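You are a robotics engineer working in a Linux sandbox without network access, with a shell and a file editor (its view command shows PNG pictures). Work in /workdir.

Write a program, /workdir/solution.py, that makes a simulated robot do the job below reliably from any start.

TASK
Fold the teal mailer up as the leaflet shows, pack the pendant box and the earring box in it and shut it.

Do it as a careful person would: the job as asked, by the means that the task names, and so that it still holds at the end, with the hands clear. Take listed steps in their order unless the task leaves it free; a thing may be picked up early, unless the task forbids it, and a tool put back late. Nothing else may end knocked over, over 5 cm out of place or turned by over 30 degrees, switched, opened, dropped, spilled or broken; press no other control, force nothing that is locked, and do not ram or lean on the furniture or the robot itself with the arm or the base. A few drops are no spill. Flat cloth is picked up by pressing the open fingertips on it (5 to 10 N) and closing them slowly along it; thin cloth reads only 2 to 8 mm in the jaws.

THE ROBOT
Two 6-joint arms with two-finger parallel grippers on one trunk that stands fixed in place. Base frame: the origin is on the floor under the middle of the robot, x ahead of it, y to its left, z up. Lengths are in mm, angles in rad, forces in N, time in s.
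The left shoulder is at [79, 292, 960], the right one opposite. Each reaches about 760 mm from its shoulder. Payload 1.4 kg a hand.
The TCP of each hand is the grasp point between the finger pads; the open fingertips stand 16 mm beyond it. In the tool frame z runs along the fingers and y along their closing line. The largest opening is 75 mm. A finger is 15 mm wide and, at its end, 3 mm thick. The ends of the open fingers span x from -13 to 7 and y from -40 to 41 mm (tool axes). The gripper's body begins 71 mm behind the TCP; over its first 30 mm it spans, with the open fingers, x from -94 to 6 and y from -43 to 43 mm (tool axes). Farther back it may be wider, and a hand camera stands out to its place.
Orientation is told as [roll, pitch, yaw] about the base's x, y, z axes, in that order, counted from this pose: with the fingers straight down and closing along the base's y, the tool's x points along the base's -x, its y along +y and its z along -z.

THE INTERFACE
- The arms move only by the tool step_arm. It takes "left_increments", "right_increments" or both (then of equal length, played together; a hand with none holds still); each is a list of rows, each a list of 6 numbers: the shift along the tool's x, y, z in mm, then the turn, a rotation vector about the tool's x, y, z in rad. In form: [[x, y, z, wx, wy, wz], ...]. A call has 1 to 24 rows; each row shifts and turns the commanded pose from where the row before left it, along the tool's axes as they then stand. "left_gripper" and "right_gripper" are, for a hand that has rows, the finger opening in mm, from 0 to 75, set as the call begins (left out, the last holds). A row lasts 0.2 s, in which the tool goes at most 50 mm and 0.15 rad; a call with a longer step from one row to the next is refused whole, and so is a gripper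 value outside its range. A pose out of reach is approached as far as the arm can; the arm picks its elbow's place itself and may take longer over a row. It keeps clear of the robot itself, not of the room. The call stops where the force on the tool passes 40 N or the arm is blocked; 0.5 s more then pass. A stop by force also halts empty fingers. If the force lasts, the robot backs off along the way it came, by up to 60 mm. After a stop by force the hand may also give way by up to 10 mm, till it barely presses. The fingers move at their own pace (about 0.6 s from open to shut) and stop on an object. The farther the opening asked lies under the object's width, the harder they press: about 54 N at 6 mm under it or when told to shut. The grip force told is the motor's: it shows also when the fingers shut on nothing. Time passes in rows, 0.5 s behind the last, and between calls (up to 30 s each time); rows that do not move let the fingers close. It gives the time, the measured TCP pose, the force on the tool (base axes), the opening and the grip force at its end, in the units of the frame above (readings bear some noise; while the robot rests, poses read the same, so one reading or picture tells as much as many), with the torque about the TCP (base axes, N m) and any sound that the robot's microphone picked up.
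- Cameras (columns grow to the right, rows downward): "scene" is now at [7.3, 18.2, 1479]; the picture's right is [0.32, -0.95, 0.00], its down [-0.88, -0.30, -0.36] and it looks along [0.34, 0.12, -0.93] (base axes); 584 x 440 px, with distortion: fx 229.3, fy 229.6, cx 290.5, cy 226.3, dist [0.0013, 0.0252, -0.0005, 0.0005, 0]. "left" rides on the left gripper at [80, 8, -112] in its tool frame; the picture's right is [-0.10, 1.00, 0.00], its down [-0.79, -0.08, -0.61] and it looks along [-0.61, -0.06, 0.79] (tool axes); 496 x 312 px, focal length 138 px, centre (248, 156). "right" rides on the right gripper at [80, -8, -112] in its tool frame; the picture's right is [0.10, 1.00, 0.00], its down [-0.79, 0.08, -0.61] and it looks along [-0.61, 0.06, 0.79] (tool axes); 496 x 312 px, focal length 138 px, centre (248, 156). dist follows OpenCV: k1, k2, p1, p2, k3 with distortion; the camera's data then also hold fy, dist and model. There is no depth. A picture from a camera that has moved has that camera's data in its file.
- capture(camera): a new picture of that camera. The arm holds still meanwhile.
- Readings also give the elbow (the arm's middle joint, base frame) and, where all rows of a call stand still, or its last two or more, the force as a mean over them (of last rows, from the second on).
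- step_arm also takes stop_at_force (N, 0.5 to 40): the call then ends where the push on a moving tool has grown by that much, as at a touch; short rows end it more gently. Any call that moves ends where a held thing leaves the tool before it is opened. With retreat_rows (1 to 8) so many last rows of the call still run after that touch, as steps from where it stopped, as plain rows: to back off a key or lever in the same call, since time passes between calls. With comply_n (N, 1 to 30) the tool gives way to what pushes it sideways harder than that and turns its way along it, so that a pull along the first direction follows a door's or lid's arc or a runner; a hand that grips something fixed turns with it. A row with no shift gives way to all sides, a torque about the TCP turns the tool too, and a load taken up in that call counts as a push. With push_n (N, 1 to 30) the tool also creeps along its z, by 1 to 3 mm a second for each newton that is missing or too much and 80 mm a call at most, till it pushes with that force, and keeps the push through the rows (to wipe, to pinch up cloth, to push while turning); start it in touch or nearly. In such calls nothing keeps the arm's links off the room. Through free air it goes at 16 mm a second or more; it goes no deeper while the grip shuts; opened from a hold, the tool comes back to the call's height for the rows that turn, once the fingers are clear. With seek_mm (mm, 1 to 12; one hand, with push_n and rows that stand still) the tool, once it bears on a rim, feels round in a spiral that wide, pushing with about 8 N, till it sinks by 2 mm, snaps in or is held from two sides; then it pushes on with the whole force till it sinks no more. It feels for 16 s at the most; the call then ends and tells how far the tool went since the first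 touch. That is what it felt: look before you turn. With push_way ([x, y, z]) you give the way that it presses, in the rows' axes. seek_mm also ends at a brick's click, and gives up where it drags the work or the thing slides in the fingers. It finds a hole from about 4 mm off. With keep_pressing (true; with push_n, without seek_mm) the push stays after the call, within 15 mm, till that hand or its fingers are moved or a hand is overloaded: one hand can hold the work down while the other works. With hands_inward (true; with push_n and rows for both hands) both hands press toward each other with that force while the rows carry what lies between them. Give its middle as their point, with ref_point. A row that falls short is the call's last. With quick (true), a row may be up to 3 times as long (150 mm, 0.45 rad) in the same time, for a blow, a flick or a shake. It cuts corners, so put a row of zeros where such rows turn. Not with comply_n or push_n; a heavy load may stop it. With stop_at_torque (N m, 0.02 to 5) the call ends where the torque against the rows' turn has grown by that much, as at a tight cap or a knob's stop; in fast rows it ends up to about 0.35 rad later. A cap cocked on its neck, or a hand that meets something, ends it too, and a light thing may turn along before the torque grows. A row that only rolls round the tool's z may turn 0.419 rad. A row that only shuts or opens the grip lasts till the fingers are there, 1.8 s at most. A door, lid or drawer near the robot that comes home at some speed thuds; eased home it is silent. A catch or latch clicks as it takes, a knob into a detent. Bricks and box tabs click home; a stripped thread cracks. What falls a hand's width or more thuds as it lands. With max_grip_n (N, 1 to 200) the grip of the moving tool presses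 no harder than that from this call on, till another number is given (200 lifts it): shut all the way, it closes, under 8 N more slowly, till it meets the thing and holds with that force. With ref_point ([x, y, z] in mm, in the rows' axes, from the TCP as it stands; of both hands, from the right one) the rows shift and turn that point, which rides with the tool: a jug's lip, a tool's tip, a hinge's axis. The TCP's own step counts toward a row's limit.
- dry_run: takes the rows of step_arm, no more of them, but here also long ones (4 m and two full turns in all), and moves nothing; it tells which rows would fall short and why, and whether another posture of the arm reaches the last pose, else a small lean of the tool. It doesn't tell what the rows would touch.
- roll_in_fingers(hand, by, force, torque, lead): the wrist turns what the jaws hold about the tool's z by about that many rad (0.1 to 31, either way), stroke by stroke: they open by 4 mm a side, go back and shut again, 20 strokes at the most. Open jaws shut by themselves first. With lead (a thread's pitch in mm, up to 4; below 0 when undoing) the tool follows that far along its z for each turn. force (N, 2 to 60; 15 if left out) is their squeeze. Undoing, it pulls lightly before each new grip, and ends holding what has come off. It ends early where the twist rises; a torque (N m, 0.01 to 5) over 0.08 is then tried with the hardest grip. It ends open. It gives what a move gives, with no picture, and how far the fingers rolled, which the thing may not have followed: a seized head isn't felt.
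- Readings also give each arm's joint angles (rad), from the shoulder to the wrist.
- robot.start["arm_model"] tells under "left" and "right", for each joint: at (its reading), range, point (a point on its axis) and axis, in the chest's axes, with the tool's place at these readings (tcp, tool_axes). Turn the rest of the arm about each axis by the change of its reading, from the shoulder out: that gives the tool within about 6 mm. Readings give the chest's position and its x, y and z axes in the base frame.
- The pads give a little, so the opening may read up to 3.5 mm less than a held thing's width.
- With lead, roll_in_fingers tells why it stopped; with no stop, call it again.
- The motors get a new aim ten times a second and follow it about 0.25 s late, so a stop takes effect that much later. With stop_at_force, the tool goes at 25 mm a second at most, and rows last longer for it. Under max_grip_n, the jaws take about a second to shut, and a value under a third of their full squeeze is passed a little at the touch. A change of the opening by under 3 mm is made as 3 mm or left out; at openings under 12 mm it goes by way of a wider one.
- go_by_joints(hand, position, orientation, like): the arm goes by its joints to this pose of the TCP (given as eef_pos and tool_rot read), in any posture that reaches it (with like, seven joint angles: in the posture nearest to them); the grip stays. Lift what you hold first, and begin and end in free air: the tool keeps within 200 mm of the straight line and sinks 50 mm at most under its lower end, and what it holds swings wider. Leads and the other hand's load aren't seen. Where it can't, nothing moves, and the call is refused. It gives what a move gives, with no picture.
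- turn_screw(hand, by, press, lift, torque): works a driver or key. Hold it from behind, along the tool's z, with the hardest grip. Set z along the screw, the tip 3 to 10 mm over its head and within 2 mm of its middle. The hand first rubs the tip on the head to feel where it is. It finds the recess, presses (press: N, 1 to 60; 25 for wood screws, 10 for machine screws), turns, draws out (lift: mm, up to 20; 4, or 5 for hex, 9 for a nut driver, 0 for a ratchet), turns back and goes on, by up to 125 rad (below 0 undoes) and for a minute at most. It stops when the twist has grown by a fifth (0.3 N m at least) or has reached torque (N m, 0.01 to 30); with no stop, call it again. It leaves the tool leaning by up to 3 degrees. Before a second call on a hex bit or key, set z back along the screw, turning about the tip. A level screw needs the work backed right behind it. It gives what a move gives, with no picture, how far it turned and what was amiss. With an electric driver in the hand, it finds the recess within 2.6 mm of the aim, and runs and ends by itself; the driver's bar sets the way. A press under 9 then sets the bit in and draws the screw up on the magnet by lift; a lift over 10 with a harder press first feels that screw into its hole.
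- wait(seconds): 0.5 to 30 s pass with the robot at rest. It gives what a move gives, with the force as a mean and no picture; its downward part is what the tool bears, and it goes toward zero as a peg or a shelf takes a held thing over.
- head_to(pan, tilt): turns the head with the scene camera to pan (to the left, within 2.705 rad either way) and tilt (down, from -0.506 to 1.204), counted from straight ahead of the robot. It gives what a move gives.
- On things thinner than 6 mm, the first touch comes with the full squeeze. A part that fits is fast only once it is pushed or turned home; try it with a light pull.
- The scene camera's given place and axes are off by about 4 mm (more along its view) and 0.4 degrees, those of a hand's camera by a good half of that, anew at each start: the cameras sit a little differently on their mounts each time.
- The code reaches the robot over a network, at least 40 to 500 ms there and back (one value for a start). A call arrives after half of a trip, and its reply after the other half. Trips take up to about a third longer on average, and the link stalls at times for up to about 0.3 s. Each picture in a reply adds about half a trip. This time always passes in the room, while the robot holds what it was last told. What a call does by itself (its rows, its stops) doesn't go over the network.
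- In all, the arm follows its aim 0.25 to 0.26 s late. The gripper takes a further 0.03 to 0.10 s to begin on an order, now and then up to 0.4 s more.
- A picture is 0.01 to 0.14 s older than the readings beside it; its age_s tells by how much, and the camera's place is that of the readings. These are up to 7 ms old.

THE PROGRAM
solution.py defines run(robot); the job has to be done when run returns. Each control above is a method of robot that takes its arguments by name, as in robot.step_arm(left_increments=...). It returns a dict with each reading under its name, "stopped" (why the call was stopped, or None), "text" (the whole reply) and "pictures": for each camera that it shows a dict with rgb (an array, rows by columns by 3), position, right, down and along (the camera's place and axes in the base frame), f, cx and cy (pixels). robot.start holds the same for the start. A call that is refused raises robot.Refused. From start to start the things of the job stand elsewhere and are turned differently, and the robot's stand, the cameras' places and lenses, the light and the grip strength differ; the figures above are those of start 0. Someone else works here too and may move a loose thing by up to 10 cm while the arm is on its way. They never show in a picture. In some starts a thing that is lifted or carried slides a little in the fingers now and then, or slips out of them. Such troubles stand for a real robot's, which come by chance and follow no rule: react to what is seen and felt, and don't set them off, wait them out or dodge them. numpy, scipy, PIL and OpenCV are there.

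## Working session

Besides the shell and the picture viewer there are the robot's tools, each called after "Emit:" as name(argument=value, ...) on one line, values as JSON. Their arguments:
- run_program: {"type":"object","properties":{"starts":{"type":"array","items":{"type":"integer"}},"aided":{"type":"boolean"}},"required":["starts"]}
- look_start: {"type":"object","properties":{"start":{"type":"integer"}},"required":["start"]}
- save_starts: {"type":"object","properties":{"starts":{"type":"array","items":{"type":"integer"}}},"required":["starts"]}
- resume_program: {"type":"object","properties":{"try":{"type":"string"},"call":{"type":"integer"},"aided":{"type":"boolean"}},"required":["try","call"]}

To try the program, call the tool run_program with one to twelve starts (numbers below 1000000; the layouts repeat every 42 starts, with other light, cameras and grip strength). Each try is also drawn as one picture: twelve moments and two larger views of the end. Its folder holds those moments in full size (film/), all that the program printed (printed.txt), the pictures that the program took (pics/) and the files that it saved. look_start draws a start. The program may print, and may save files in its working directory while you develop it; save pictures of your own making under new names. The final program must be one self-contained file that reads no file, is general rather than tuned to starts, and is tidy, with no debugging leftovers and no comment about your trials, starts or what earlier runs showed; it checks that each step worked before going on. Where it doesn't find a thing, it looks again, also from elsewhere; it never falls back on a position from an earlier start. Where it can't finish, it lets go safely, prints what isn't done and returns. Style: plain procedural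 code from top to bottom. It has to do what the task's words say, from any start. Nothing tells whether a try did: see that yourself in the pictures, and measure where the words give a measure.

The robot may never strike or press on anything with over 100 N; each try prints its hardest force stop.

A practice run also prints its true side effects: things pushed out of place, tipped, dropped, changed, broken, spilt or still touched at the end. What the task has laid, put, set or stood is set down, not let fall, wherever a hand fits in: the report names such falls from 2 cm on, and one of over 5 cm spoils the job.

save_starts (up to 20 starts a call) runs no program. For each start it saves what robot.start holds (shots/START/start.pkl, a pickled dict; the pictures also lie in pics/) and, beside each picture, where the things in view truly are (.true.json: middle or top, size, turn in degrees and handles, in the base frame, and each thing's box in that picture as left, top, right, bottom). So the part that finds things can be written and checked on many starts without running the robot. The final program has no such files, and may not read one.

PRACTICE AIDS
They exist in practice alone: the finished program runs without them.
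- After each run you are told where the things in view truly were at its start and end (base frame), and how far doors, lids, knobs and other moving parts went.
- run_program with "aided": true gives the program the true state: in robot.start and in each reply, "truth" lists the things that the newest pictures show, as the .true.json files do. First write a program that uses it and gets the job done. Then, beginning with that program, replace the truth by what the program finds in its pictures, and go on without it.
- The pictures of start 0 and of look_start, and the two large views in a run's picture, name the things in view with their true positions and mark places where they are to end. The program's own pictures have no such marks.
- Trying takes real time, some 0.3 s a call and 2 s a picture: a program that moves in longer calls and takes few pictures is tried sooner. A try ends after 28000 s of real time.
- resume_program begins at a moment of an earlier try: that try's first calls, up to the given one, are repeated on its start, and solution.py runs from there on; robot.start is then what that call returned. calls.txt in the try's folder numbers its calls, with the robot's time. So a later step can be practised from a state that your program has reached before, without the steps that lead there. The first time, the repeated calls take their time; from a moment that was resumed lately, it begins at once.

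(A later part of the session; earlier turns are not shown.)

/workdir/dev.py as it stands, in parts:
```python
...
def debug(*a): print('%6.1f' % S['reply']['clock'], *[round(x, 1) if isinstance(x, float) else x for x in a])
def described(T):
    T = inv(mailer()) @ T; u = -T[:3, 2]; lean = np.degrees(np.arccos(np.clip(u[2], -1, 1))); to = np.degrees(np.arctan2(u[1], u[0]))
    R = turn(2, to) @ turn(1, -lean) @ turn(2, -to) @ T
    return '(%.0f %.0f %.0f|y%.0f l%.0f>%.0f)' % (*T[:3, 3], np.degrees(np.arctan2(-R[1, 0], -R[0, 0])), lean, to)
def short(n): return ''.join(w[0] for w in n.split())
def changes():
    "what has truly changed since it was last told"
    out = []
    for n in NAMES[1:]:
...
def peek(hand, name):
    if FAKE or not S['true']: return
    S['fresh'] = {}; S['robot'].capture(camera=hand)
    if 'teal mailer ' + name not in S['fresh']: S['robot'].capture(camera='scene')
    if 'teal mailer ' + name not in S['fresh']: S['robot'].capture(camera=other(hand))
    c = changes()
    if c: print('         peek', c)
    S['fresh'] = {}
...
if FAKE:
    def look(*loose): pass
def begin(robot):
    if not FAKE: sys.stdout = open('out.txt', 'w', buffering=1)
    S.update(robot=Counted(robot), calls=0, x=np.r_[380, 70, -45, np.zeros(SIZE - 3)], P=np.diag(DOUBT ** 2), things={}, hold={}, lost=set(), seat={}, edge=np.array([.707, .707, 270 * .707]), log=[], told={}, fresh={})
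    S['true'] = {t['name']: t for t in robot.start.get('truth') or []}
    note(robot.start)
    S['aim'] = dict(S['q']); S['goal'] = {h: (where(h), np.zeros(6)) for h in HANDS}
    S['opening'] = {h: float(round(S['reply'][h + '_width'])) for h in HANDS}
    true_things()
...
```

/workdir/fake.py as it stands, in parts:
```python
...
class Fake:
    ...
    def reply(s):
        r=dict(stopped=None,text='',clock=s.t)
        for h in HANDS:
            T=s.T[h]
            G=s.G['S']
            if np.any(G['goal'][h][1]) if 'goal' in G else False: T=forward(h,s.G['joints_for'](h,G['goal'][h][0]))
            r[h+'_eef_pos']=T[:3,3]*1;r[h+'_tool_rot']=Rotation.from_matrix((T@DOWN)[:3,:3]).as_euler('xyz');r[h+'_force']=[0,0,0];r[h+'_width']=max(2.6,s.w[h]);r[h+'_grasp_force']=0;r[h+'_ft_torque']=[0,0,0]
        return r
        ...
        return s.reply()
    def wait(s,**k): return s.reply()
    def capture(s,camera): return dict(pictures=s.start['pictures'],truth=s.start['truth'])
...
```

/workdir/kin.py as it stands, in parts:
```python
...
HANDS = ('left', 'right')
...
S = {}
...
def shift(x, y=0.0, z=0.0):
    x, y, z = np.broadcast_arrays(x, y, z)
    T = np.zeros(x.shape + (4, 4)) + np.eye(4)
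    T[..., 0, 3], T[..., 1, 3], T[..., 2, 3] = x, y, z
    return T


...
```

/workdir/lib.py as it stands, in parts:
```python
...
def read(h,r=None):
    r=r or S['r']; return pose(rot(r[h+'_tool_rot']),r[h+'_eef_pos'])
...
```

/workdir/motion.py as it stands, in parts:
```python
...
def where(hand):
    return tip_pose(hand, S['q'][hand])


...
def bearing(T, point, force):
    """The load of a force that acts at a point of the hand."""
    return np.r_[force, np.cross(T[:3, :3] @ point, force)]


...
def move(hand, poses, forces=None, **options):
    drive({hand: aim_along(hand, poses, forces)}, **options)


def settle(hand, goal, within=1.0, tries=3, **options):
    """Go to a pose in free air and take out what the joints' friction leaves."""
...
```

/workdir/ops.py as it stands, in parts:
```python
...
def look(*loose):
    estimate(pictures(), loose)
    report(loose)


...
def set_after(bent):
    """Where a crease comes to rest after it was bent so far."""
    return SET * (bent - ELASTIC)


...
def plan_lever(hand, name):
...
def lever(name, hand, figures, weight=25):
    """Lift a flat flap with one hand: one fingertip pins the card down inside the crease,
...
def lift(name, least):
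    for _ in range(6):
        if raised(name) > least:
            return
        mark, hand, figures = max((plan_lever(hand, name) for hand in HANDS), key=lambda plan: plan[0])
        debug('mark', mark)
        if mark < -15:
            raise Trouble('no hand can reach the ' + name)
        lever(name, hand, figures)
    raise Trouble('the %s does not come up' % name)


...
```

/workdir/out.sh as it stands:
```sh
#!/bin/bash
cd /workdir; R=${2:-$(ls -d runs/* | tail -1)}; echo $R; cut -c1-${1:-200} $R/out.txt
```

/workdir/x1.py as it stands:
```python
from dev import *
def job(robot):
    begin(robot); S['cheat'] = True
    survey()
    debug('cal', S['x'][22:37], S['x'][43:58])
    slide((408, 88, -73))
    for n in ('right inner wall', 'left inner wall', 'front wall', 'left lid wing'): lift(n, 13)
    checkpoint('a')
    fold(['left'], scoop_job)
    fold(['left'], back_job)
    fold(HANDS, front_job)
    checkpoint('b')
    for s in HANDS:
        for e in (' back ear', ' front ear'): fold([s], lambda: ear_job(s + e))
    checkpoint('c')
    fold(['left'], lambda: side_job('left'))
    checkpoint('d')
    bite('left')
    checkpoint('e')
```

Emit:
run_program(starts=[15], aided=true)

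```text
start 15: the program ran to its end; ended at 0 s after 0 calls; force stops 0; side effects: none; picture: runs/050_start15/film.png
truly, at the start (base frame, mm): teal mailer middle [446.0, 45.0, 741.0], turned -75.0 degrees; pendant box middle [646.0, -106.0, 762.0], turned -159.0 degrees; teal mailer inside top [450.0, 46.0, 743.0], turned -75.0 degrees; earring box middle [674.0, -192.0, 761.0], turned -159.0 degrees; teal mailer left inner wall middle [398.0, 233.0, 741.0], turned to -0.0 degrees (shut 90.0, open 0.0); mailer leaflet middle [601.0, 436.0, 873.0], turned -47.0 degrees; teal mailer left wall top middle [406.0, 200.0, 741.0], turned to -0.0 degrees (shut 90.0, open 0.0); teal mailer left outer wall middle [415.0, 166.0, 741.0], turned to -0.0 degrees (shut 90.0, open 0.0); teal mailer left front ear middle [339.0, 133.0, 741.0], turned to -0.0 degrees (shut 90.0, open 0.0); teal mailer left back ear middle [497.0, 175.0, 741.0], turned to 0.0 degrees (shut 90.0, open 0.0)
truly, at the end (base frame, mm): teal mailer middle [446.0, 45.0, 741.0], turned -75.0 degrees; pendant box middle [646.0, -106.0, 762.0], turned -159.0 degrees; teal mailer inside top [450.0, 46.0, 743.0], turned -75.0 degrees; earring box middle [674.0, -192.0, 761.0], turned -159.0 degrees; teal mailer left inner wall middle [398.0, 233.0, 741.0], turned to -0.0 degrees (shut 90.0, open 0.0); mailer leaflet middle [601.0, 436.0, 873.0], turned -47.0 degrees; teal mailer left wall top middle [406.0, 200.0, 741.0], turned to -0.0 degrees (shut 90.0, open 0.0); teal mailer left outer wall middle [415.0, 166.0, 741.0], turned to -0.0 degrees (shut 90.0, open 0.0); teal mailer left front ear middle [339.0, 133.0, 741.0], turned to -0.0 degrees (shut 90.0, open 0.0);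 teal mailer left back ear middle [497.0, 175.0, 741.0], turned to 0.0 degrees (shut 90.0, open 0.0)
truly, parts that move: teal mailer left inner wall turns from 90 (shut) to 0 (open) degrees: -0 at the start, -0 to -0 on the way, -0 at the end; teal mailer left wall top turns from 90 (shut) to 0 (open) degrees: -0 at the start, -0 to -0 on the way, -0 at the end; teal mailer left outer wall turns from 90 (shut) to 0 (open) degrees: -0 at the start, -0 to -0 on the way, -0 at the end; teal mailer left front ear turns from 90 (shut) to 0 (open) degrees: -0 at the start, -0 to -0 on the way, -0 at the end; teal mailer left back ear turns from 90 (shut) to 0 (open) degrees: 0 at the start, 0 to 0 on the way, 0 at the end
```

```bash
cd /workdir && ./out.sh 200 | tail -n +4
```

```text
    try: job(robot)
         ~~~^^^^^^^
  File "solution.py", line 1375, in job
    survey()
    ~~~~~~^^
  File "solution.py", line 1265, in survey
    S['x'] = fit(views, S['x'], S['P'])[0]
             ~~~^^^^^^^^^^^^^^^^^^^^^^^
  File "solution.py", line 687, in fit
    start, tight, doubt = x, np.linalg.inv(P), P
                             ~~~~~~~~~~~~~^^^
    ainv = _umath_linalg.inv(a, signature=signature)
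    raise LinAlgError("Singular matrix")
numpy.linalg.LinAlgError: Singular matrix
   0.0 END real 0 cpu 0
```

```bash
cd /workdir && sed -i "s/S\['x'\] = fit(views, S\['x'\], S\['P'\])\[0\]/S['x'] = fit(views, S['x'], S['P'] + np.diag(WANDER ** 2))[0]/" ops.py && python3 - <<'E'
s=open('dev.py').read()
s=s.replace("""    def look(*loose): pass
""","""    def look(*loose): pass
    def survey():
        m = S['true']['teal mailer']; S['x'][:3] = *m['centre'][:2], m['yaw']
""")
open('dev.py','w').write(s)
s=open('fake.py').read()
s=s.replace("    def wait(","    def go_by_joints(s,**k): return s.reply()\n    def wait(")
open('fake.py','w').write(s)
E
./mk.sh kin.py model.py motion.py vision.py ops.py dev.py x1.py; time python3 fake.py 15 2>&1 | grep -v 'pushed\|touch\|gripped\|rolled\|biting' | cut -c1-190
```

```text
   0.0 cal [0. 0. 0. 0. 0. 0. 0. 0. 0. 0. 0. 0. 0. 0. 0.] [0. 0. 0. 0. 0. 0. 0. 0. 0. 0. 0. 0. 0. 0. 0.]
   0.0 slide [408.  88. -73.] [427.   66.5 -74. ] -5.9 14.8 14.8
   6.1 pin right (127 -27 3|y166 l0>-180) (127 -27 3|y166 l0>-70) [0, 0, 0]
  11.6 pin left (-119 32 3|y79 l0>-180) (-119 32 3|y79 l0>71) [0, 0, 0]
  18.4 mark 12.3
  21.3 lever right right inner wall 48.6 (187 -30 2|y90 l2>3) (176 -30 28|y95 l44>-163)
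  41.4 mark 13.0
  46.2 lever left left inner wall 50.0 (-187 31 2|y90 l2>-173) (-175 31 28|y88 l44>-7)
  67.1 mark 12.3
  70.2 lever left front wall 49.7 (-52 -77 2|y-0 l2>-90) (-52 -67 27|y5 l42>109)
  91.3 mark 6.1
  94.4 lever left left lid wing 42.3 (-103 171 2|y90 l6>-114) (-97 171 23|y81 l43>-47)
 113.9 mark -7.0
 115.2 lever left left lid wing 42.4 (-103 169 6|y90 l7>-59) (-98 169 20|y84 l37>-43)
 131.5 mark -4.6
 132.8 lever left left lid wing 42.4 (-103 171 6|y90 l7>-59) (-98 171 21|y82 l41>-50)
 149.9 mark -3.5
 151.2 lever left left lid wing 42.5 (-103 170 6|y90 l7>-59) (-98 170 21|y82 l41>-50)
 168.3 mark -9.3
 169.6 lever left left lid wing 43.5 (-103 171 6|y90 l7>-59) (-98 171 21|y83 l39>-45)
 186.3 CHECKPOINT a call 94
 186.3 plan left lid push 7.9 pin 12.9
 194.6 pin right (-9 -19 5|y28 l36>-69) (-9 -19 5|y28 l36>-69) [0, 0, 0]
 199.5 push left (-148 163 5|y116 l64>-143) (-96 163 5|y116 l64>-143) (-96 107 98|y73 l74>-166) (-96 25 110|y77 l59>-153)
 215.4 plan left lid push 4.5 pin 13.2
 224.5 pin right (129 -8 6|y31 l32>-31) (129 -8 6|y31 l32>-31) [0, 0, 0]
 228.2 push left (-19 122 79|y109 l86>170) (-19 112 86|y109 l86>170) (-19 25 102|y103 l67>158) (-19 -30 65|y73 l67>158)
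 243.7 plan left front wall push 2.1 pin 11.3
 243.7 plan right front wall push 5.8 pin 12.7
 254.2 pin left (-115 15 6|y163 l26>-171) (-115 15 6|y163 l26>-171) [0, 0, 0]
 261.0 push right (61 -137 12|y172 l42>-37) (61 -107 14|y172 l42>-37) (61 -55 50|y179 l27>-49) (61 -21 34|y156 l40>-23)
 276.4 CHECKPOINT b call 133
 276.4 plan left left back ear push 13.2 pin 13.0
 285.1 pin right (21 -24 5|y106 l23>-36) (21 -24 5|y106 l23>-36) [0, 0, 0]
 290.2 push left (-127 74 23|y97 l53>163) (-127 62 25|y97 l53>163) (-102 20 31|y114 l51>-168) (-64 29 30|y153 l51>-145)
 303.9 plan left left front ear push 3.7 pin 12.3
 311.8 pin right (33 -12 6|y90 l40>-31) (33 -12 6|y90 l40>-31) [0, 0, 0]
 315.7 push left (-126 -79 20|y156 l18>-94) (-126 -67 23|y156 l18>-94) (-101 -24 33|y108 l27>-124) (-68 -29 32|y76 l27>-150)
 330.2 plan right right back ear push 6.9 pin 13.9
 344.6 pin left (-19 -6 5|y5 l19>-160) (-19 -6 5|y5 l19>-160) [0, 0, 0]
 348.5 push right (127 78 22|y93 l63>-14) (127 67 24|y93 l63>-14) (101 20 31|y93 l67>-12) (65 28 30|y51 l62>-33)
 362.0 plan right right front ear push 13.2 pin 12.6
 368.7 pin left (-44 -2 6|y-9 l27>-174) (-44 -2 6|y-9 l27>-174) [0, 0, 0]
 373.6 push right (124 -72 17|y19 l50>-62) (124 -61 20|y19 l50>-62) (101 -24 28|y63 l45>-41) (69 -28 27|y76 l49>-26)
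 387.2 CHECKPOINT c call 187
 387.2 plan left left outer wall push 6.0 pin 13.7
 399.0 pin right (31 -6 5|y56 l21>-76) (31 -6 5|y56 l21>-76) [0, 0, 0]
 402.3 push left (-235 -3 5|y98 l57>179) (-173 -3 5|y98 l57>179) (-130 -3 52|y96 l39>-172) (-91 -3 50|y122 l37>-159)
 417.1 CHECKPOINT d call 202
 417.1 bite left mark 2.2 pin 10.3 [ 0.5 19.5  1.5  0.6 38.1]
 425.2 pin right (51 7 6|y95 l30>-63) (51 7 6|y95 l30>-63) [0, 0, 0]
 441.3 squeezed 2.6 0 (-90 2 24|y90 l19>-90) [0, 0, 0]
 442.6 squeezed 2.6 0 (-90 2 24|y90 l19>-90) [0, 0, 0]
 447.1 CHECKPOINT e call 222
 447.1 END real 137 cpu 137
calls 221 cpu 137
real	2m17.822s
user	2m10.296s
sys	0m6.948s
```

Emit:
run_program(starts=[15], aided=true)

```text
start 15: the program ran to its end; ended at 212 s after 145 calls; force stops 1, the hardest at 40 N; side effects: parcel is still touched; parcel front is still touched; picture: runs/051_start15/film.png
truly, at the start (base frame, mm): teal mailer middle [446.0, 45.0, 741.0], turned -75.0 degrees; pendant box middle [646.0, -106.0, 762.0], turned -159.0 degrees; teal mailer inside top [450.0, 46.0, 743.0], turned -75.0 degrees; earring box middle [674.0, -192.0, 761.0], turned -159.0 degrees; teal mailer left inner wall middle [398.0, 233.0, 741.0], turned to -0.0 degrees (shut 90.0, open 0.0); mailer leaflet middle [601.0, 436.0, 873.0], turned -47.0 degrees; teal mailer left wall top middle [406.0, 200.0, 741.0], turned to -0.0 degrees (shut 90.0, open 0.0); teal mailer left outer wall middle [415.0, 166.0, 741.0], turned to -0.0 degrees (shut 90.0, open 0.0); teal mailer left front ear middle [339.0, 133.0, 741.0], turned to -0.0 degrees (shut 90.0, open 0.0); teal mailer left back ear middle [497.0, 175.0, 741.0], turned to 0.0 degrees (shut 90.0, open 0.0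)
truly, at the end (base frame, mm): teal mailer middle [431.0, 81.0, 741.0], turned -74.0 degrees; pendant box middle [646.0, -106.0, 762.0], turned -159.0 degrees; teal mailer inside top [435.0, 82.0, 743.0], turned -74.0 degrees; earring box middle [674.0, -192.0, 761.0], turned -159.0 degrees; teal mailer front wall middle [352.0, 57.0, 747.0], turned to 10.4 degrees (shut 90.0, open 0.0); teal mailer left front ear middle [321.0, 166.0, 747.0], turned to 0.1 degrees (shut 90.0, open 0.0); teal mailer left outer wall middle [395.0, 200.0, 742.0], turned to 0.3 degrees (shut 90.0, open 0.0); teal mailer left wall top middle [385.0, 234.0, 742.0], turned to 0.0 degrees (shut 90.0, open 0.0); teal mailer right front ear middle [385.0, -50.0, 747.0], turned to 0.2 degrees (shut 90.0, open 0.0); teal mailer back wall middle [510.0, 104.0, 742.0], turned to 0.0 degrees (shut 90.0, open 0.0); teal mailer left inner wall middle [376.0, 264.0, 754.0], turned to 22.4 degrees (shut 90.0, open 0.0); teal mailer left back ear middle [477.0, 212.0, 742.0], turned to 0.2 degrees (shut 90.0, open 0.0); teal mailer right outer wall middle [466.0, -39.0, 742.0], turned to 0.4 degrees (shut 90.0, open 0.0); teal mailer right wall top middle [476.0, -73.0, 742.0], turned to -0.2 degrees (shut 90.0, open 0.0); teal mailer right back ear middle [541.0, -4.0, 742.0], turned to 0.8 degrees (shut 90.0, open 0.0); teal mailer right inner wall middle [485.0, -103.0, 753.0], turned to 21.1 degrees (shut 90.0, open 0.0)
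truly, parts that move: teal mailer left inner wall turns from 90 (shut) to 0 (open) degrees: -0 at the start, -0.4 to 48 on the way, 22.4 at the end; teal mailer left wall top turns from 90 (shut) to 0 (open) degrees: -0 at the start, -0.4 to 4.4 on the way, 0 at the end; teal mailer left outer wall turns from 90 (shut) to 0 (open) degrees: -0 at the start, -0.2 to 0.3 on the way, 0.3 at the end; teal mailer left front ear turns from 90 (shut) to 0 (open) degrees: -0 at the start, -0 to 0.1 on the way, 0.1 at the end; teal mailer left back ear turns from 90 (shut) to 0 (open) degrees: 0 at the start, 0 to 0.2 on the way, 0.2 at the end; teal mailer back wall turns from 90 (shut) to 0 (open) degrees: -0 at the start, -0.1 to 0.1 on the way, 0 at the end; teal mailer front wall turns from 90 (shut) to 0 (open) degrees: 0 at the start, 0 to 14.7 on the way, 10.4 at the end; teal mailer left lid wing turns from 90 (shut) to 0 (open) degrees: 0 at the start, 0 to 0 on the way, 0 at the end
```

```bash
cd /workdir && ./out.sh 200 | tail -n +4
```

```text
   7.9   look 241/246 at 446,45,741,-75 t0 off [ 0.8  4.2 -0.6] 
  29.2 cal [  0.2  -0.4  -0.1  -2.9   0.8  -0.6 -12.8   5.9  -0.6  -1.1  -0.9  -2.   -0.   -0.1  -0.1] [-0.8  0.2  0.4  3.7 -1.1  3.  13.5 -1.9  0.   2.6  0.9  1.4  0.   0.1 -0.1]
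  29.2 slide [408.  88. -73.] [426.7  68.3 -74.3] -7.1 14.8 14.8
  38.0 pin right (107 -86 3|y166 l0>-180) (106 -88 4|y166 l1>41) [0.5, 1.4, 8.5]
  42.4 pin left (-124 38 3|y41 l0>-180) (-121 39 3|y41 l1>-162) [2.7, -1.4, 9.9]
  43.8   look 273/283 at 432,59,741,-75 t0 off [-2.1  4.  -0. ] 
  45.5   look 276/284 at 413,80,741,-74 t0  
  49.5 mark 12.6
  57.6 lever right right inner wall 50.0 (187 -31 1|y90 l2>11) (176 -31 27|y93 l44>-168)
  61.4 touch [-0.8  0.3  0.8] (187 -31 4|y91 l6>3) [-1.8, -5.3, 4.8]
  65.9 gripped 73.1 10.2 (191 -32 -1|y90 l2>19)
  72.9 rolled 59.4 (178 -31 24|y94 l43>-169) (177 -31 27|y93 l44>-168)
         peek riw 49
  74.7 stopped: stopped in row 3 (right hand): the held thing left the tool; the commanded pose is now the measured one []
  81.1   look 218/223 riw 22 at 413,84,742,-75 t0 off [-2.2  1.2  0.1] 
  81.1 mark 12.9
  90.3 lever left left inner wall 49.7 (-187 -32 3|y90 l2>179) (-175 -32 29|y88 l45>-7)
  94.2 touch [ 5.  -1.  -0.8] (-185 -27 5|y90 l6>-170) [-0.9, 2.6, 4.5]
  98.9 gripped 73.6 10.9 (-188 -25 0|y91 l1>-152)
 106.3 rolled 60.2 (-173 -27 23|y88 l43>-6) (-175 -27 29|y88 l45>-7)
         peek liw 48 at 413,79,742,-75 t0
 112.4   look 189/197 liw 23 at 417,76,742,-75 t0 off [-4.7  3.4 -0.4] 
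 112.4 mark 12.1
 118.8 lever left front wall 50.0 (-49 -77 3|y-0 l1>-46) (-49 -66 27|y4 l42>105)
 122.9 touch [ 4.5 -1.3 -0.5] (-46 -73 5|y1 l5>-91) [-4.2, 1.9, 1.4]
 127.9 gripped 74.1 14.2 (-46 -76 2|y0 l1>39)
 135.0 rolled 57.4 (-44 -55 21|y5 l39>106) (-46 -64 27|y4 l42>105)
         peek fw 5 at 419,76,741,-75 t0
 140.9 mark 6.1
 145.8 lever left front wall 63.7 (-52 -77 5|y0 l3>112) (-52 -61 33|y15 l57>126)
 148.9 touch [2.4 0.5 1.7] (-52 -74 10|y1 l2>-154) [-2.4, 0.7, 1.4]
 156.5 gripped 70.6 13.1 (-48 -78 5|y1 l5>127)
 164.6 rolled 59.8 (-50 -53 26|y14 l55>127) (-52 -61 33|y15 l57>126)
         peek at 423,78,741,-74 t0
 171.1   look 179/194   WRONG fw 11(6)
 171.1 mark 7.0
 176.0   look 192/206   WRONG fw 10(6)
 176.0 lever left front wall 64.8 (-50 -77 5|y0 l3>85) (-50 -61 32|y15 l57>127)
 179.2 touch [2.  0.1 1.3] (-50 -75 9|y1 l1>-68) [-1.6, 1.3, 1.7]
 187.0 gripped 69.8 9.1 (-44 -79 4|y0 l5>111)
 194.9 rolled 58.2 (-47 -54 25|y14 l55>127) (-49 -61 32|y15 l57>127)
         peek fw 10 at 429,80,741,-73 t0
 201.2 mark 7.3
 205.9 lever left front wall 64.8 (-45 -77 5|y0 l3>84) (-45 -62 31|y12 l54>122)
 209.1 touch [2.4 0.7 1.9] (-45 -74 10|y1 l1>-85) [-2.0, 1.3, 1.5]
 211.8 stopped: stopped in row 1 (left hand): the force on the tool passed its limit at 40 N (the readings are from after the stop); the commanded pose is now the measured one []
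Traceback (most recent call last):
  File "solution.py", line 1370, in run
    try: job(robot)
         ~~~^^^^^^^
  File "solution.py", line 1380, in job
    for n in ('right inner wall', 'left inner wall', 'front wall', 'left lid wing'): lift(n, 13)
                                                                                     ~~~~^^^^^^^
  File "solution.py", line 1067, in lift
    lever(name, hand, figures)
    ~~~~~^^^^^^^^^^^^^^^^^^^^^
  File "solution.py", line 1042, in lever
    move(hand, arc[0], bearing(arc[0], -outer * (0.9 if flat else 1), down), grip=span - 15, max_grip_n=14 if flat else 9, speed=1, rest=2)
    ~~~~^^^^^^^^^^^^^^^^^^^^^^^^^^^^^^^^^^^^^^^^^^^^^^^^^^^^^^^^^^^^^^^^^^^^^^^^^^^^^^^^^^^^^^^^^^^^^^^^^^^^^^^^^^^^^^^^^^^^^^^^^^^^^^^^^^^
  File "solution.py", line 426, in move
    drive({hand: aim_along(hand, poses, forces)}, **options)
    ~~~~~^^^^^^^^^^^^^^^^^^^^^^^^^^^^^^^^^^^^^^^^^^^^^^^^^^^
  File "solution.py", line 390, in drive
    raise Trouble('a hand met something' if reply['stopped'] else 'a pose was out of reach')
<run_path>.Trouble: a hand met something
 211.8 END real 225 cpu 28
```

```bash
cd /workdir && grep -A4 "lever.*front wall" runs/04[0-6]*/out.txt | cut -c1-200 | head -40; sed -n '/^def lever(/,/^def lift/p' old/ops_c7.py
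```

```text
runs/043_start15/out.txt: 179.1 lever left front wall 75.75961313223843 mark 8.5 (-34.8 -76.4 6.8|y-0 l6>90) (-34.8 -57.6 30.6|y1 l57>92)
runs/043_start15/out.txt- 184.2 touch [-1.9  3.4 -1.2] (-37.7 -73.7 8.2|y1 l1>68) [2.5, -3.0, -1.6]
runs/043_start15/out.txt- 191.9 gripped 72.8 13.4 (-35.6 -74.6 5.4|y0 l6>97) [-2.9, 3.3, 22.8]
runs/043_start15/out.txt- 195.2 begun 67.0 8.1 (-35.0 -74.2 9.9|y-0 l14>95)
runs/043_start15/out.txt- 199.0 rolled 59.4 (-32.4 -56.6 23.7|y1 l55>93) (-37.7 -57.0 30.6|y1 l57>92) [-2.4, -6.2, 23.9]
--
runs/044_start15/out.txt:  26.6 lever left front wall 47.96659251910682 mark 13.3 (-39.9 -77.0 1.5|y0 l2>-87) (-39.9 -67.2 25.3|y1 l39>95)
runs/044_start15/out.txt-  38.8 touch [-2.5 -2.2  0.5] (-39.6 -80.5 4.5|y1 l5>-91) [-3.2, -2.9, 6.5]
runs/044_start15/out.txt-  43.5 gripped 69.8 11.7 (-38.5 -84.9 1.2|y-0 l1>-96) [-1.4, 2.9, 25.3]
runs/044_start15/out.txt-  45.7 begun 69.6 9.5 (-38.3 -83.0 4.8|y0 l5>95)
runs/044_start15/out.txt-  49.9 rolled 58.1 (-37.7 -70.0 19.6|y1 l38>96) (-39.6 -72.6 25.3|y1 l39>95) [-7.4, -0.7, 20.7]
--
runs/044_start15/out.txt:  55.6 lever left front wall 76.6456622160975 mark 7.9 (-39.5 -76.6 6.1|y-0 l5>90) (-39.5 -57.2 31.9|y7 l59>104)
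runs/044_start15/out.txt-  61.3 touch [-0.5  0.4  1.4] (-40.1 -76.6 10.0|y1 l1>96) [-2.4, 1.9, 1.6]
runs/044_start15/out.txt-  69.1 gripped 69.4 7.4 (-31.5 -80.2 5.2|y0 l6>110) [-1.3, 1.7, 25.7]
runs/044_start15/out.txt-  71.8 begun 66.6 7.7 (-31.1 -78.3 10.0|y0 l14>100)
runs/044_start15/out.txt-  76.6 rolled 58.6 (-31.9 -57.2 25.3|y8 l57>106) (-40.1 -59.3 31.9|y7 l59>104) [-6.9, -5.1, 23.4]
def lever(hands, name, weight=25):
    """Lift a flat wall with one hand: one fingertip pins the card down inside the crease,
    the other grips the wall's edge, and the hand rolls over the first."""
    mark, hand, path, outer, bent = max((plan_lever(hand, name) for hand in hands), key=lambda plan: plan[0])
    if mark < -40:
        raise Trouble('no hand can reach the ' + name)
    above, landing, touch, arc = *path[:3], path[3:]
    inward, flat, span = -panel(name, shape({name: 0, 'tilt': 0}))[:3, 0], bent[0] < 6, 2 * abs(outer[1])
    down = np.array([0, 0, -weight])
    debug('lever', hand, name, bent[-1], 'mark %.1f' % mark, described(arc[0]), described(arc[-1]))
    clear_of(hand, joints_for(hand, path))
    travel(hand, above, span + 1)
    settle(hand, shift(0, 0, 7) @ landing, within=2, tries=1)
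    loads = [bearing(touch, outer, np.multiply(force, flat)) for force in ([0, 0, 0], [0, 0, -5], inward * 2 - [0, 0, 4])]
    move(hand, [landing, landing, shift(*(2 * inward)) @ touch], loads, speed=5)
    off = (where(hand) - touch)[:3, 3]
    debug('touch', off, described(where(hand)), S['reply'][hand + '_force'])
    arc = shift(*(off * [1, 1, 0] - 2 * inward)) @ arc
    move(hand, arc[0], bearing(arc[0], -outer * (0.3 if flat else 1), down), speed=6)
    move(hand, arc[0], bearing(arc[0], -outer * (0.9 if flat else 1), down), grip=span - 15, max_grip_n=14 if flat else 9, speed=1, rest=2)
    debug('gripped', S['reply'][hand + '_width'], S['reply'][hand + '_grasp_force'], described(where(hand)), S['reply'][hand + '_force'])
    loads = np.array([bearing(T, -outer, down) for T in arc])
    move(hand, arc[1], loads[1], speed=1.5)
    debug('begun', S['reply'][hand + '_width'], S['reply'][hand + '_grasp_force'], described(where(hand)))
    move(hand, arc[2:], loads[2:], speed=7, rest=8, max_grip_n=12 if flat else 9)
    debug('rolled', S['reply'][hand + '_width'], described(where(hand)), described(arc[-1]), S['reply'][hand + '_force'])
    peek(hand, name)
    rest = max(set_after(bent[-1] - 8), bent[0])
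    back = np.arange(5, np.abs(bent - rest - 5).argmin() - 1, -1)
    move(hand, arc[back], loads[back], speed=7)
    move(hand, arc[back[-1]], loads[back[-1]] / 2, grip=span + 1, max_grip_n=200)
    here = shift(0, 0, 14) @ arc[back[-1]]
    move(hand, [here, shift(0, 0, 10) @ here @ shift(0, 0, -30)], speed=8)
    S['x'][SLOT[name]] += rest - bent[0]


def lift(hands, name, least):
```

```bash
cd /workdir && awk '/^## /{n=$2; if(n>=86&&n<=97) print substr($0,1,150)} n>=86&&n<=97&&/^left_(force|ft_torque|width|grasp|eef)/{printf "%s | ",$0} n>=86&&n<=97&&/^chest axes/{print ""}' runs/051_start15/texts.txt | cut -c1-220
```

```text
## 86 capture {'camera': 'scene'} 
## 87 step_arm {'left_increments': 1} 
left_eef_pos: [327.3, 108.2, 769.9] | left_force: [-0.8, 1.0, 1.5] | left_ft_torque: [0.06, 0.01, 0.01] | left_width: 74.9 | left_grasp_force: 0.0 | 
## 88 step_arm {'left_increments': 1} 
left_eef_pos: [327.0, 105.5, 768.1] | left_force: [-1.4, 0.9, 1.5] | left_ft_torque: [0.02, 0.01, 0.0] | left_width: 74.9 | left_grasp_force: 0.1 | 
## 89 step_arm {'left_increments': 7} 
left_eef_pos: [336.5, 106.4, 760.6] | left_force: [-4.2, 1.9, 1.4] | left_ft_torque: [-0.05, -0.03, -0.04] | left_width: 75.0 | left_grasp_force: 0.2 | 
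## 90 step_arm {'left_increments': 5} 
left_eef_pos: [335.9, 105.4, 757.7] | left_force: [-6.7, 0.8, 23.5] | left_ft_torque: [0.27, -0.94, -0.06] | left_width: 74.7 | left_grasp_force: 0.0 | 
## 91 step_arm {'max_grip_n': 14, 'left_gripper': 59.0, 'left_increments': 14} 
left_eef_pos: [335.4, 105.3, 758.2] | left_force: [-3.6, 2.0, 24.4] | left_ft_torque: [0.26, -0.97, -0.06] | left_width: 74.1 | left_grasp_force: 14.2 | 
## 92 step_arm {'left_increments': 10} 
left_eef_pos: [337.9, 105.5, 762.9] | left_force: [-4.0, 2.0, 23.8] | left_ft_torque: [0.35, -1.05, -0.06] | left_width: 73.8 | left_grasp_force: 12.5 | 
## 93 step_arm {'max_grip_n': 12, 'left_increments': 20} 
left_eef_pos: [362.3, 111.6, 776.6] | left_force: [-4.6, 1.2, 27.7] | left_ft_torque: [0.2, -0.37, 0.07] | left_width: 57.4 | left_grasp_force: 0.1 | 
## 94 capture {'camera': 'left'} 
## 95 step_arm {'left_increments': 8} 
left_eef_pos: [349.2, 106.8, 769.5] | left_force: [-0.3, 1.5, 24.1] | left_ft_torque: [0.2, -0.55, -0.04] | left_width: 58.4 | left_grasp_force: 0.0 | 
## 96 step_arm {'max_grip_n': 200, 'left_gripper': 75.0, 'left_increments': 1} 
left_eef_pos: [343.3, 106.1, 773.9] | left_force: [0.6, -0.9, 15.3] | left_ft_torque: [0.17, -0.42, -0.03] | left_width: 74.4 | left_grasp_force: 0.1 | 
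## 97 step_arm {'left_increments': 9} 
left_eef_pos: [352.8, 111.3, 822.3] | left_force: [0.8, -0.4, -2.1] | left_ft_torque: [-0.03, 0.01, 0.01] | left_width: 75.0 | left_grasp_force: 0.1 | 
```

```bash
cd /workdir && python3 - <<'E'
s=open('ops.py').read()
old=s[s.index("    debug('lever', hand, name"):s.index("    rest = max(set_after(bent[-1] - 8), bent[0])")]
new='''    settle(hand, shift(0, 0, 7) @ landing, within=2, tries=1)
    loads = [bearing(touch, outer, np.multiply(force, flat)) for force in ([0, 0, 0], [0, 0, -5], inward * 2 - [0, 0, 4])]
    move(hand, [landing, landing, shift(*(2 * inward)) @ touch], loads, speed=5)
    off = (where(hand) - touch)[:3, 3]
    arc = shift(*(off * [1, 1, 0] - 2 * inward)) @ arc
    move(hand, arc[0], bearing(arc[0], -outer * (0.3 if flat else 1), down), speed=6)
    move(hand, arc[0], bearing(arc[0], -outer * (0.7 if flat else 1), down), grip=span - 18, max_grip_n=12 if flat else 7, speed=1, rest=2)
    widths = [S['reply'][hand + '_width']]
    loads = np.array([bearing(T, -outer, down + 2 * inward) for T in arc])
    for part, speed in ((slice(1, 2), 2), (slice(2, 4), 6), (slice(4, 7), 7)):
        move(hand, arc[part], loads[part], speed=speed, max_grip_n=5)
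        widths += [S['reply'][hand + '_width'], S['reply'][hand + '_grasp_force']]
    debug('lever', hand, short(name), int(bent[-1]), off, np.array(widths), described(where(hand)), described(arc[-1]))
    peek(hand, name)
'''
s=s.replace(old,new).replace("        debug('mark', mark)\n","")
s=s.replace("def look(*loose):","def short(n): return ''.join(w[0] for w in n.split())\n\n\ndef look(*loose):")
open('ops.py','w').write(s)
E
cat > x2.py <<'E'
from dev import *
def job(robot):
    begin(robot); S['cheat'] = True
    survey()
    for n in ('right inner wall', 'left inner wall', 'front wall', 'left lid wing'):
        mark, hand, figures = max((plan_lever(hand, n) for hand in HANDS), key=lambda plan: plan[0])
        lever(n, hand, figures)
E
./mk.sh kin.py model.py motion.py vision.py ops.py dev.py x2.py; time python3 fake.py 15 2>&1 | cut -c1-190
cat > outs.sh <<'E'
#!/bin/bash
# outs.sh N [pattern] [width]: the last N runs' out.txt
cd /workdir; for R in $(ls -d runs/* | tail -$1); do echo $R; grep -E "${2:-.}" $R/out.txt | cut -c1-${3:-200}; done
E
chmod +x outs.sh
```

```text
  16.8 lever right riw 48 [-0.5  1.9  0. ] [56. 56.  0. 56.  0. 56.  0.] (176 -30 28|y94 l44>-165) (176 -30 28|y94 l44>-165)
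  42.6 lever left liw 50 [ 0.5 -1.9 -0. ] [56. 56.  0. 56.  0. 56.  0.] (-175 -32 28|y90 l44>-1) (-175 -32 28|y90 l44>-1)
  65.9 lever left fw 50 [1.9 0.5 0. ] [56. 56.  0. 56.  0. 56.  0.] (-53 -66 28|y8 l45>122) (-53 -66 28|y8 l45>122)
  91.1 lever left llw 47 [ 0.5 -1.9 -0. ] [47.5 47.5  0.  47.5  0.  47.5  0. ] (-95 171 24|y-99 l45>-39) (-95 171 24|y-99 l45>-39)
  96.8 END real 11 cpu 11
calls 46 cpu 11
real	0m12.023s
user	0m11.269s
sys	0m0.837s
```

Emit:
run_program(starts=[15,57,99], aided=true)

```text
start 15: the program ran to its end; ended at 107 s after 68 calls; force stops 1, the hardest at 40 N; side effects: parcel is still touched; parcel front is still touched; picture: runs/052_start15/film.png
truly, at the start (base frame, mm): teal mailer middle [446.0, 45.0, 741.0], turned -75.0 degrees; pendant box middle [646.0, -106.0, 762.0], turned -159.0 degrees; teal mailer inside top [450.0, 46.0, 743.0], turned -75.0 degrees; earring box middle [674.0, -192.0, 761.0], turned -159.0 degrees; teal mailer left inner wall middle [398.0, 233.0, 741.0], turned to -0.0 degrees (shut 90.0, open 0.0); mailer leaflet middle [601.0, 436.0, 873.0], turned -47.0 degrees; teal mailer left wall top middle [406.0, 200.0, 741.0], turned to -0.0 degrees (shut 90.0, open 0.0); teal mailer left outer wall middle [415.0, 166.0, 741.0], turned to -0.0 degrees (shut 90.0, open 0.0); teal mailer left front ear middle [339.0, 133.0, 741.0], turned to -0.0 degrees (shut 90.0, open 0.0); teal mailer left back ear middle [497.0, 175.0, 741.0], turned to 0.0 degrees (shut 90.0, open 0.0)
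truly, at the end (base frame, mm): teal mailer middle [450.0, 43.0, 742.0], turned -74.0 degrees; pendant box middle [647.0, -107.0, 762.0], turned -159.0 degrees; teal mailer inside top [454.0, 44.0, 743.0], turned -74.0 degrees; earring box middle [674.0, -193.0, 761.0], turned -159.0 degrees; teal mailer front wall middle [371.0, 21.0, 744.0], turned to 3.8 degrees (shut 90.0, open 0.0); teal mailer left front ear middle [342.0, 130.0, 744.0], turned to 0.2 degrees (shut 90.0, open 0.0); teal mailer left outer wall middle [417.0, 164.0, 742.0], turned to 0.7 degrees (shut 90.0, open 0.0); teal mailer left wall top middle [407.0, 197.0, 742.0], turned to -0.3 degrees (shut 90.0, open 0.0); teal mailer right front ear middle [402.0, -87.0, 743.0], turned to 0.0 degrees (shut 90.0, open 0.0); teal mailer back wall middle [530.0, 66.0, 742.0], turned to -0.0 degrees (shut 90.0, open 0.0); teal mailer left inner wall middle [399.0, 228.0, 753.0], turned to 20.4 degrees (shut 90.0, open 0.0); teal mailer left back ear middle [499.0, 174.0, 742.0], turned to 0.1 degrees (shut 90.0, open 0.0); teal mailer right outer wall middle [484.0, -77.0, 742.0], turned to 0.4 degrees (shut 90.0, open 0.0); teal mailer right wall top middle [493.0, -111.0, 742.0], turned to -0.1 degrees (shut 90.0, open 0.0); teal mailer right back ear middle [559.0, -43.0, 742.0], turned to 0.2 degrees (shut 90.0, open 0.0); teal mailer lid middle [609.0, 87.0, 742.0], turned to -0.1 degrees (shut 90.0, open 0.0)
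truly, parts that move: teal mailer left inner wall turns from 90 (shut) to 0 (open) degrees: -0 at the start, -0.2 to 47.2 on the way, 20.4 at the end; teal mailer left wall top turns from 90 (shut) to 0 (open) degrees: -0 at the start, -1 to 11 on the way, -0.3 at the end; teal mailer left outer wall turns from 90 (shut) to 0 (open) degrees: -0 at the start, -0.2 to 0.7 on the way, 0.7 at the end; teal mailer left front ear turns from 90 (shut) to 0 (open) degrees: -0 at the start, -0 to 0.2 on the way, 0.2 at the end; teal mailer left back ear turns from 90 (shut) to 0 (open) degrees: 0 at the start, 0 to 0.1 on the way, 0.1 at the end; teal mailer back wall turns from 90 (shut) to 0 (open) degrees: -0 at the start, -0.2 to -0 on the way, -0 at the end; teal mailer front wall turns from 90 (shut) to 0 (open) degrees: 0 at the start, 0 to 21.3 on the way, 3.8 at the end; teal mailer left lid wing turns from 90 (shut) to 0 (open) degrees: 0 at the start, 0 to 0 on the way, 0 at the end

start 57: the program ran to its end; ended at 150 s after 95 calls; force stops 0; side effects: none; picture: runs/052_start57/film.png
truly, at the start (base frame, mm): teal mailer middle [446.0, 45.0, 741.0], turned -75.0 degrees; pendant box middle [646.0, -106.0, 762.0], turned -159.0 degrees; teal mailer inside top [450.0, 46.0, 743.0], turned -75.0 degrees; earring box middle [674.0, -192.0, 761.0], turned -159.0 degrees; teal mailer left front ear middle [339.0, 133.0, 741.0], turned to -0.0 degrees (shut 90.0, open 0.0); teal mailer front wall middle [366.0, 24.0, 741.0], turned to 0.0 degrees (shut 90.0, open 0.0); teal mailer left outer wall middle [415.0, 166.0, 741.0], turned to -0.0 degrees (shut 90.0, open 0.0); teal mailer left wall top middle [406.0, 200.0, 741.0],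 turned to -0.0 degrees (shut 90.0, open 0.0); teal mailer left inner wall middle [398.0, 233.0, 741.0], turned to -0.0 degrees (shut 90.0, open 0.0); teal mailer left back ear middle [497.0, 175.0, 741.0], turned to 0.0 degrees (shut 90.0, open 0.0); teal mailer right front ear middle [396.0, -84.0, 741.0], turned to -0.0 degrees (shut 90.0, open 0.0); teal mailer back wall middle [527.0, 66.0, 741.0], turned to -0.0 degrees (shut 90.0, open 0.0); teal mailer right outer wall middle [478.0, -76.0, 741.0], turned to -0.0 degrees (shut 90.0, open 0.0); teal mailer left lid wing middle [579.0, 188.0, 741.0], turned to 0.0 degrees (shut 90.0, open 0.0); teal mailer right wall top middle [487.0, -110.0, 741.0], turned to -0.0 degrees (shut 90.0, open 0.0); teal mailer right back ear middle [554.0, -43.0, 741.0], turned to 0.0 degrees (shut 90.0, open 0.0)
truly, at the end (base frame, mm): teal mailer middle [439.0, 40.0, 742.0], turned -76.0 degrees; pendant box middle [646.0, -106.0, 762.0], turned -159.0 degrees; teal mailer inside top [443.0, 41.0, 743.0], turned -76.0 degrees; earring box middle [674.0, -192.0, 761.0], turned -159.0 degrees; teal mailer left lid wing middle [572.0, 183.0, 742.0], turned to -0.0 degrees (shut 90.0, open 0.0); teal mailer left back ear middle [490.0, 169.0, 742.0], turned to 0.3 degrees (shut 90.0, open 0.0); teal mailer lid middle [599.0, 81.0, 742.0], turned to 0.0 degrees (shut 90.0, open 0.0); teal mailer left outer wall middle [408.0, 161.0, 742.0], turned to 0.1 degrees (shut 90.0, open 0.0); teal mailer back wall middle [520.0, 61.0, 742.0], turned to -0.0 degrees (shut 90.0, open 0.0); teal mailer left wall top middle [400.0, 195.0, 742.0], turned to -0.0 degrees (shut 90.0, open 0.0); teal mailer left inner wall middle [392.0, 226.0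, 752.0], turned to 19.1 degrees (shut 90.0, open 0.0); teal mailer tuck flap middle [674.0, 100.0, 742.0], turned to 0.0 degrees (shut 90.0, open 0.0); mailer leaflet middle [601.0, 436.0, 873.0], turned -47.0 degrees; teal mailer left front ear middle [333.0, 129.0, 746.0], turned to 0.0 degrees (shut 90.0, open 0.0); teal mailer right lid wing middle [625.0, -21.0, 742.0], turned to 0.3 degrees (shut 90.0, open 0.0); teal mailer right back ear middle [546.0, -49.0, 742.0], turned to 0.4 degrees (shut 90.0, open 0.0)
truly, parts that move: teal mailer left front ear turns from 90 (shut) to 0 (open) degrees: -0 at the start, -0 to -0 on the way, 0 at the end; teal mailer front wall turns from 90 (shut) to 0 (open) degrees: 0 at the start, 0 to 22.3 on the way, 7.7 at the end; teal mailer left outer wall turns from 90 (shut) to 0 (open) degrees: -0 at the start, -0.3 to 0.2 on the way, 0.1 at the end; teal mailer left wall top turns from 90 (shut) to 0 (open) degrees: -0 at the start, -1.4 to 9.4 on the way, -0 at the end; teal mailer left inner wall turns from 90 (shut) to 0 (open) degrees: -0 at the start, -0 to 47 on the way, 19.1 at the end; teal mailer left back ear turns from 90 (shut) to 0 (open) degrees: 0 at the start, 0 to 0.3 on the way, 0.3 at the end; teal mailer right front ear turns from 90 (shut) to 0 (open) degrees: -0 at the start, -0 to -0 on the way, 0 at the end; teal mailer back wall turns from 90 (shut) to 0 (open) degrees: -0 at the start, -0.2 to -0 on the way, -0 at the end

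start 99: the program ran to its end; ended at 140 s after 94 calls; force stops 0; side effects: none; picture: runs/052_start99/film.png
truly, at the start (base frame, mm): teal mailer middle [446.0, 45.0, 741.0], turned -75.0 degrees; pendant box middle [646.0, -106.0, 762.0], turned -159.0 degrees; teal mailer inside top [450.0, 46.0, 743.0], turned -75.0 degrees; earring box middle [674.0, -192.0, 761.0], turned -159.0 degrees; teal mailer left front ear middle [339.0, 133.0, 741.0], turned to -0.0 degrees (shut 90.0, open 0.0); teal mailer front wall middle [366.0, 24.0, 741.0], turned to 0.0 degrees (shut 90.0, open 0.0); teal mailer left outer wall middle [415.0, 166.0, 741.0], turned to -0.0 degrees (shut 90.0, open 0.0); teal mailer left wall top middle [406.0, 200.0, 741.0], turned to -0.0 degrees (shut 90.0, open 0.0); teal mailer left inner wall middle [398.0, 233.0, 741.0], turned to -0.0 degrees (shut 90.0, open 0.0); teal mailer right front ear middle [396.0, -84.0, 741.0], turned to -0.0 degrees (shut 90.0, open 0.0); teal mailer left back ear middle [497.0, 175.0, 741.0], turned to 0.0 degrees (shut 90.0, open 0.0); teal mailer back wall middle [527.0, 66.0, 741.0], turned to -0.0 degrees (shut 90.0, open 0.0); teal mailer right wall top middle [487.0, -110.0, 741.0], turned to -0.0 degrees (shut 90.0, open 0.0); teal mailer right outer wall middle [478.0, -76.0, 741.0], turned to -0.0 degrees (shut 90.0, open 0.0); teal mailer right inner wall middle [495.0, -142.0, 741.0], turned to -0.0 degrees (shut 90.0, open 0.0); teal mailer left lid wing middle [579.0, 188.0, 741.0], turned to 0.0 degrees (shut 90.0, open 0.0)
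truly, at the end (base frame, mm): teal mailer middle [440.0, 43.0, 742.0], turned -76.0 degrees; pendant box middle [646.0, -106.0, 762.0], turned -159.0 degrees; teal mailer inside top [444.0, 44.0, 743.0], turned -76.0 degrees; earring box middle [674.0, -192.0, 761.0], turned -159.0 degrees; teal mailer left lid wing middle [574.0, 185.0, 742.0], turned to 0.0 degrees (shut 90.0, open 0.0); teal mailer left back ear middle [492.0, 172.0, 742.0], turned to 0.2 degrees (shut 90.0, open 0.0); teal mailer lid middle [600.0, 83.0, 742.0], turned to -0.0 degrees (shut 90.0, open 0.0); teal mailer left outer wall middle [410.0, 164.0, 742.0], turned to 0.1 degrees (shut 90.0, open 0.0); teal mailer left wall top middle [401.0, 198.0, 742.0], turned to -0.9 degrees (shut 90.0, open 0.0); teal mailer back wall middle [521.0, 63.0, 742.0], turned to 0.0 degrees (shut 90.0, open 0.0); teal mailer left inner wall middle [393.0, 230.0, 750.0], turned to 16.0 degrees (shut 90.0, open 0.0); teal mailer tuck flap middle [675.0, 102.0, 742.0], turned to 0.1 degrees (shut 90.0, open 0.0); mailer leaflet middle [601.0, 436.0, 873.0], turned -47.0 degrees; teal mailer left front ear middle [334.0, 132.0, 748.0], turned to 0.1 degrees (shut 90.0, open 0.0); teal mailer right lid wing middle [625.0, -19.0, 742.0], turned to 0.1 degrees (shut 90.0, open 0.0); teal mailer right back ear middle [547.0, -46.0, 742.0], turned to 0.1 degrees (shut 90.0, open 0.0)
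truly, parts that move: teal mailer left front ear turns from 90 (shut) to 0 (open) degrees: -0 at the start, -0 to 0.1 on the way, 0.1 at the end; teal mailer front wall turns from 90 (shut) to 0 (open) degrees: 0 at the start, 0 to 40.5 on the way, 12.1 at the end; teal mailer left outer wall turns from 90 (shut) to 0 (open) degrees: -0 at the start, -0.3 to 0.4 on the way, 0.1 at the end; teal mailer left wall top turns from 90 (shut) to 0 (open) degrees: -0 at the start, -1.7 to 11.9 on the way, -0.9 at the end; teal mailer left inner wall turns from 90 (shut) to 0 (open) degrees: -0 at the start, -0.1 to 47.1 on the way, 16 at the end; teal mailer right front ear turns from 90 (shut) to 0 (open) degrees: -0 at the start, -0 to 0.1 on the way, 0.1 at the end; teal mailer left back ear turns from 90 (shut) to 0 (open) degrees: 0 at the start, 0 to 0.2 on the way, 0.2 at the end; teal mailer back wall turns from 90 (shut) to 0 (open) degrees: -0 at the start, -0.2 to -0 on the way, 0 at the end
```

```bash
cd /workdir && ./outs.sh 3 'lever|peek|WRONG|stopped|Error|Trouble|look.*(iw|fw|lw)'
```

```text
runs/052_start15
  51.0 lever right riw 50 [-0.2 -0.3  1. ] [71.7 64.6 21.1 58.9  7.5 58.1  3.6] (177 -30 22|y95 l42>-169) (178 -31 27|y93 l44>-169)
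         peek riw 46 at 439,47,742,-73 t0
  56.7   look 211/215 riw 19 at 444,51,742,-75 t0 off [-1.7  1.8 -0.5] 
  80.4 lever left liw 50 [ 5.5 -3.3  0.4] [73.3 73.   6.3 67.5  9.8 61.4  8.4] (-169 -27 23|y83 l44>-21) (-173 -27 29|y84 l46>-22)
         peek lwt 2 liw 47 at 443,44,742,-77 t0
  86.5   look 184/196 lwt -0 liw 21 at 445,42,742,-76 t0  
 106.8 stopped: stopped in row 2 (left hand): the force on the tool passed its limit at 40 N (the readings are from after the stop); the commanded pose is now the measured one []
    lever(n, hand, figures)
  File "solution.py", line 1047, in lever
    raise Trouble('a hand met something' if reply['stopped'] else 'a pose was out of reach')
<run_path>.Trouble: a hand met something
runs/052_start57
  56.3 lever right riw 50 [ 2.3  0.7 -0.5] [71.7 63.9  8.5 63.3  6.3 59.7  7.5] (176 -30 21|y95 l42>-167) (178 -30 28|y94 l45>-166)
         peek rwt 2 riw 47 at 442,46,742,-74 t0
  61.9   look 208/217 rwt 0 riw 20 at 445,52,742,-75 t0 off [1.1 4.3 0. ] 
  85.3 lever left liw 50 [-1.5  3.   0.8] [69.9 69.   5.2 63.3  6.6 58.8  9.1] (-178 -32 24|y82 l44>-22) (-181 -32 28|y84 l46>-22)
         peek liw 47 at 439,49,742,-78 t0
  91.6   look 205/216 liw 19 at 443,45,742,-77 t0  
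 113.8 lever left fw 50 [-0.4 -1.2  1.7] [72.  71.4  5.9 66.9 11.7 56.1  0. ] (-44 -64 22|y9 l43>123) (-46 -69 28|y8 l45>122)
         peek fw 8 at 447,47,742,-76 t0
 143.4 lever left llw 50 [-16.8  20.2  -1.3] [46.5 46.8  0.  47.4  0.1 47.1  0.1] (-131 137 7|y-66 l37>-41) (-120 160 26|y-101 l48>-42)
         peek at 439,40,742,-76 t0
 149.4   look 231/253   WRONG llw 8(-0)
runs/052_start99
  49.4 lever right riw 50 [-0.1  1.7 -0.5] [73.4 72.9  7.4 69.   5.1 62.3  8.4] (172 -31 21|y94 l42>-169) (176 -31 28|y93 l44>-168)
         peek rwt 3 riw 47 at 442,47,742,-74 t0
  55.1   look 198/235 rwt 0 riw 21 at 445,53,742,-75 t0  
  78.4 lever left liw 50 [-1.5  4.9  0.8] [68.1 67.4  5.6 66.7  1.6 56.6  8.4] (-180 -30 23|y86 l42>-12) (-183 -32 27|y87 l44>-11)
         peek liw 47 at 440,50,742,-78 t0
  84.5   look 171/206 liw 16 at 444,47,742,-76 t0  
 105.2 lever left fw 48 [-3.2 -1.2  0.7] [68.1 67.9  6.2 67.2  1.8 60.5  9.8] (-63 -69 23|y7 l40>117) (-64 -73 27|y6 l42>117)
         peek fw 40 at 446,47,741,-75 t0
 110.6   look 168/211 fw 12 at 449,47,742,-76 t0 off [-3.7  1.1  0.3] 
 133.6 lever left llw 50 [-17.1  21.8  -0.8] [48.1 48.3  0.  48.5  0.8 48.1  0. ] (-133 139 8|y-65 l37>-41) (-121 161 26|y-101 l48>-42)
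         peek at 440,43,742,-76 t0
```

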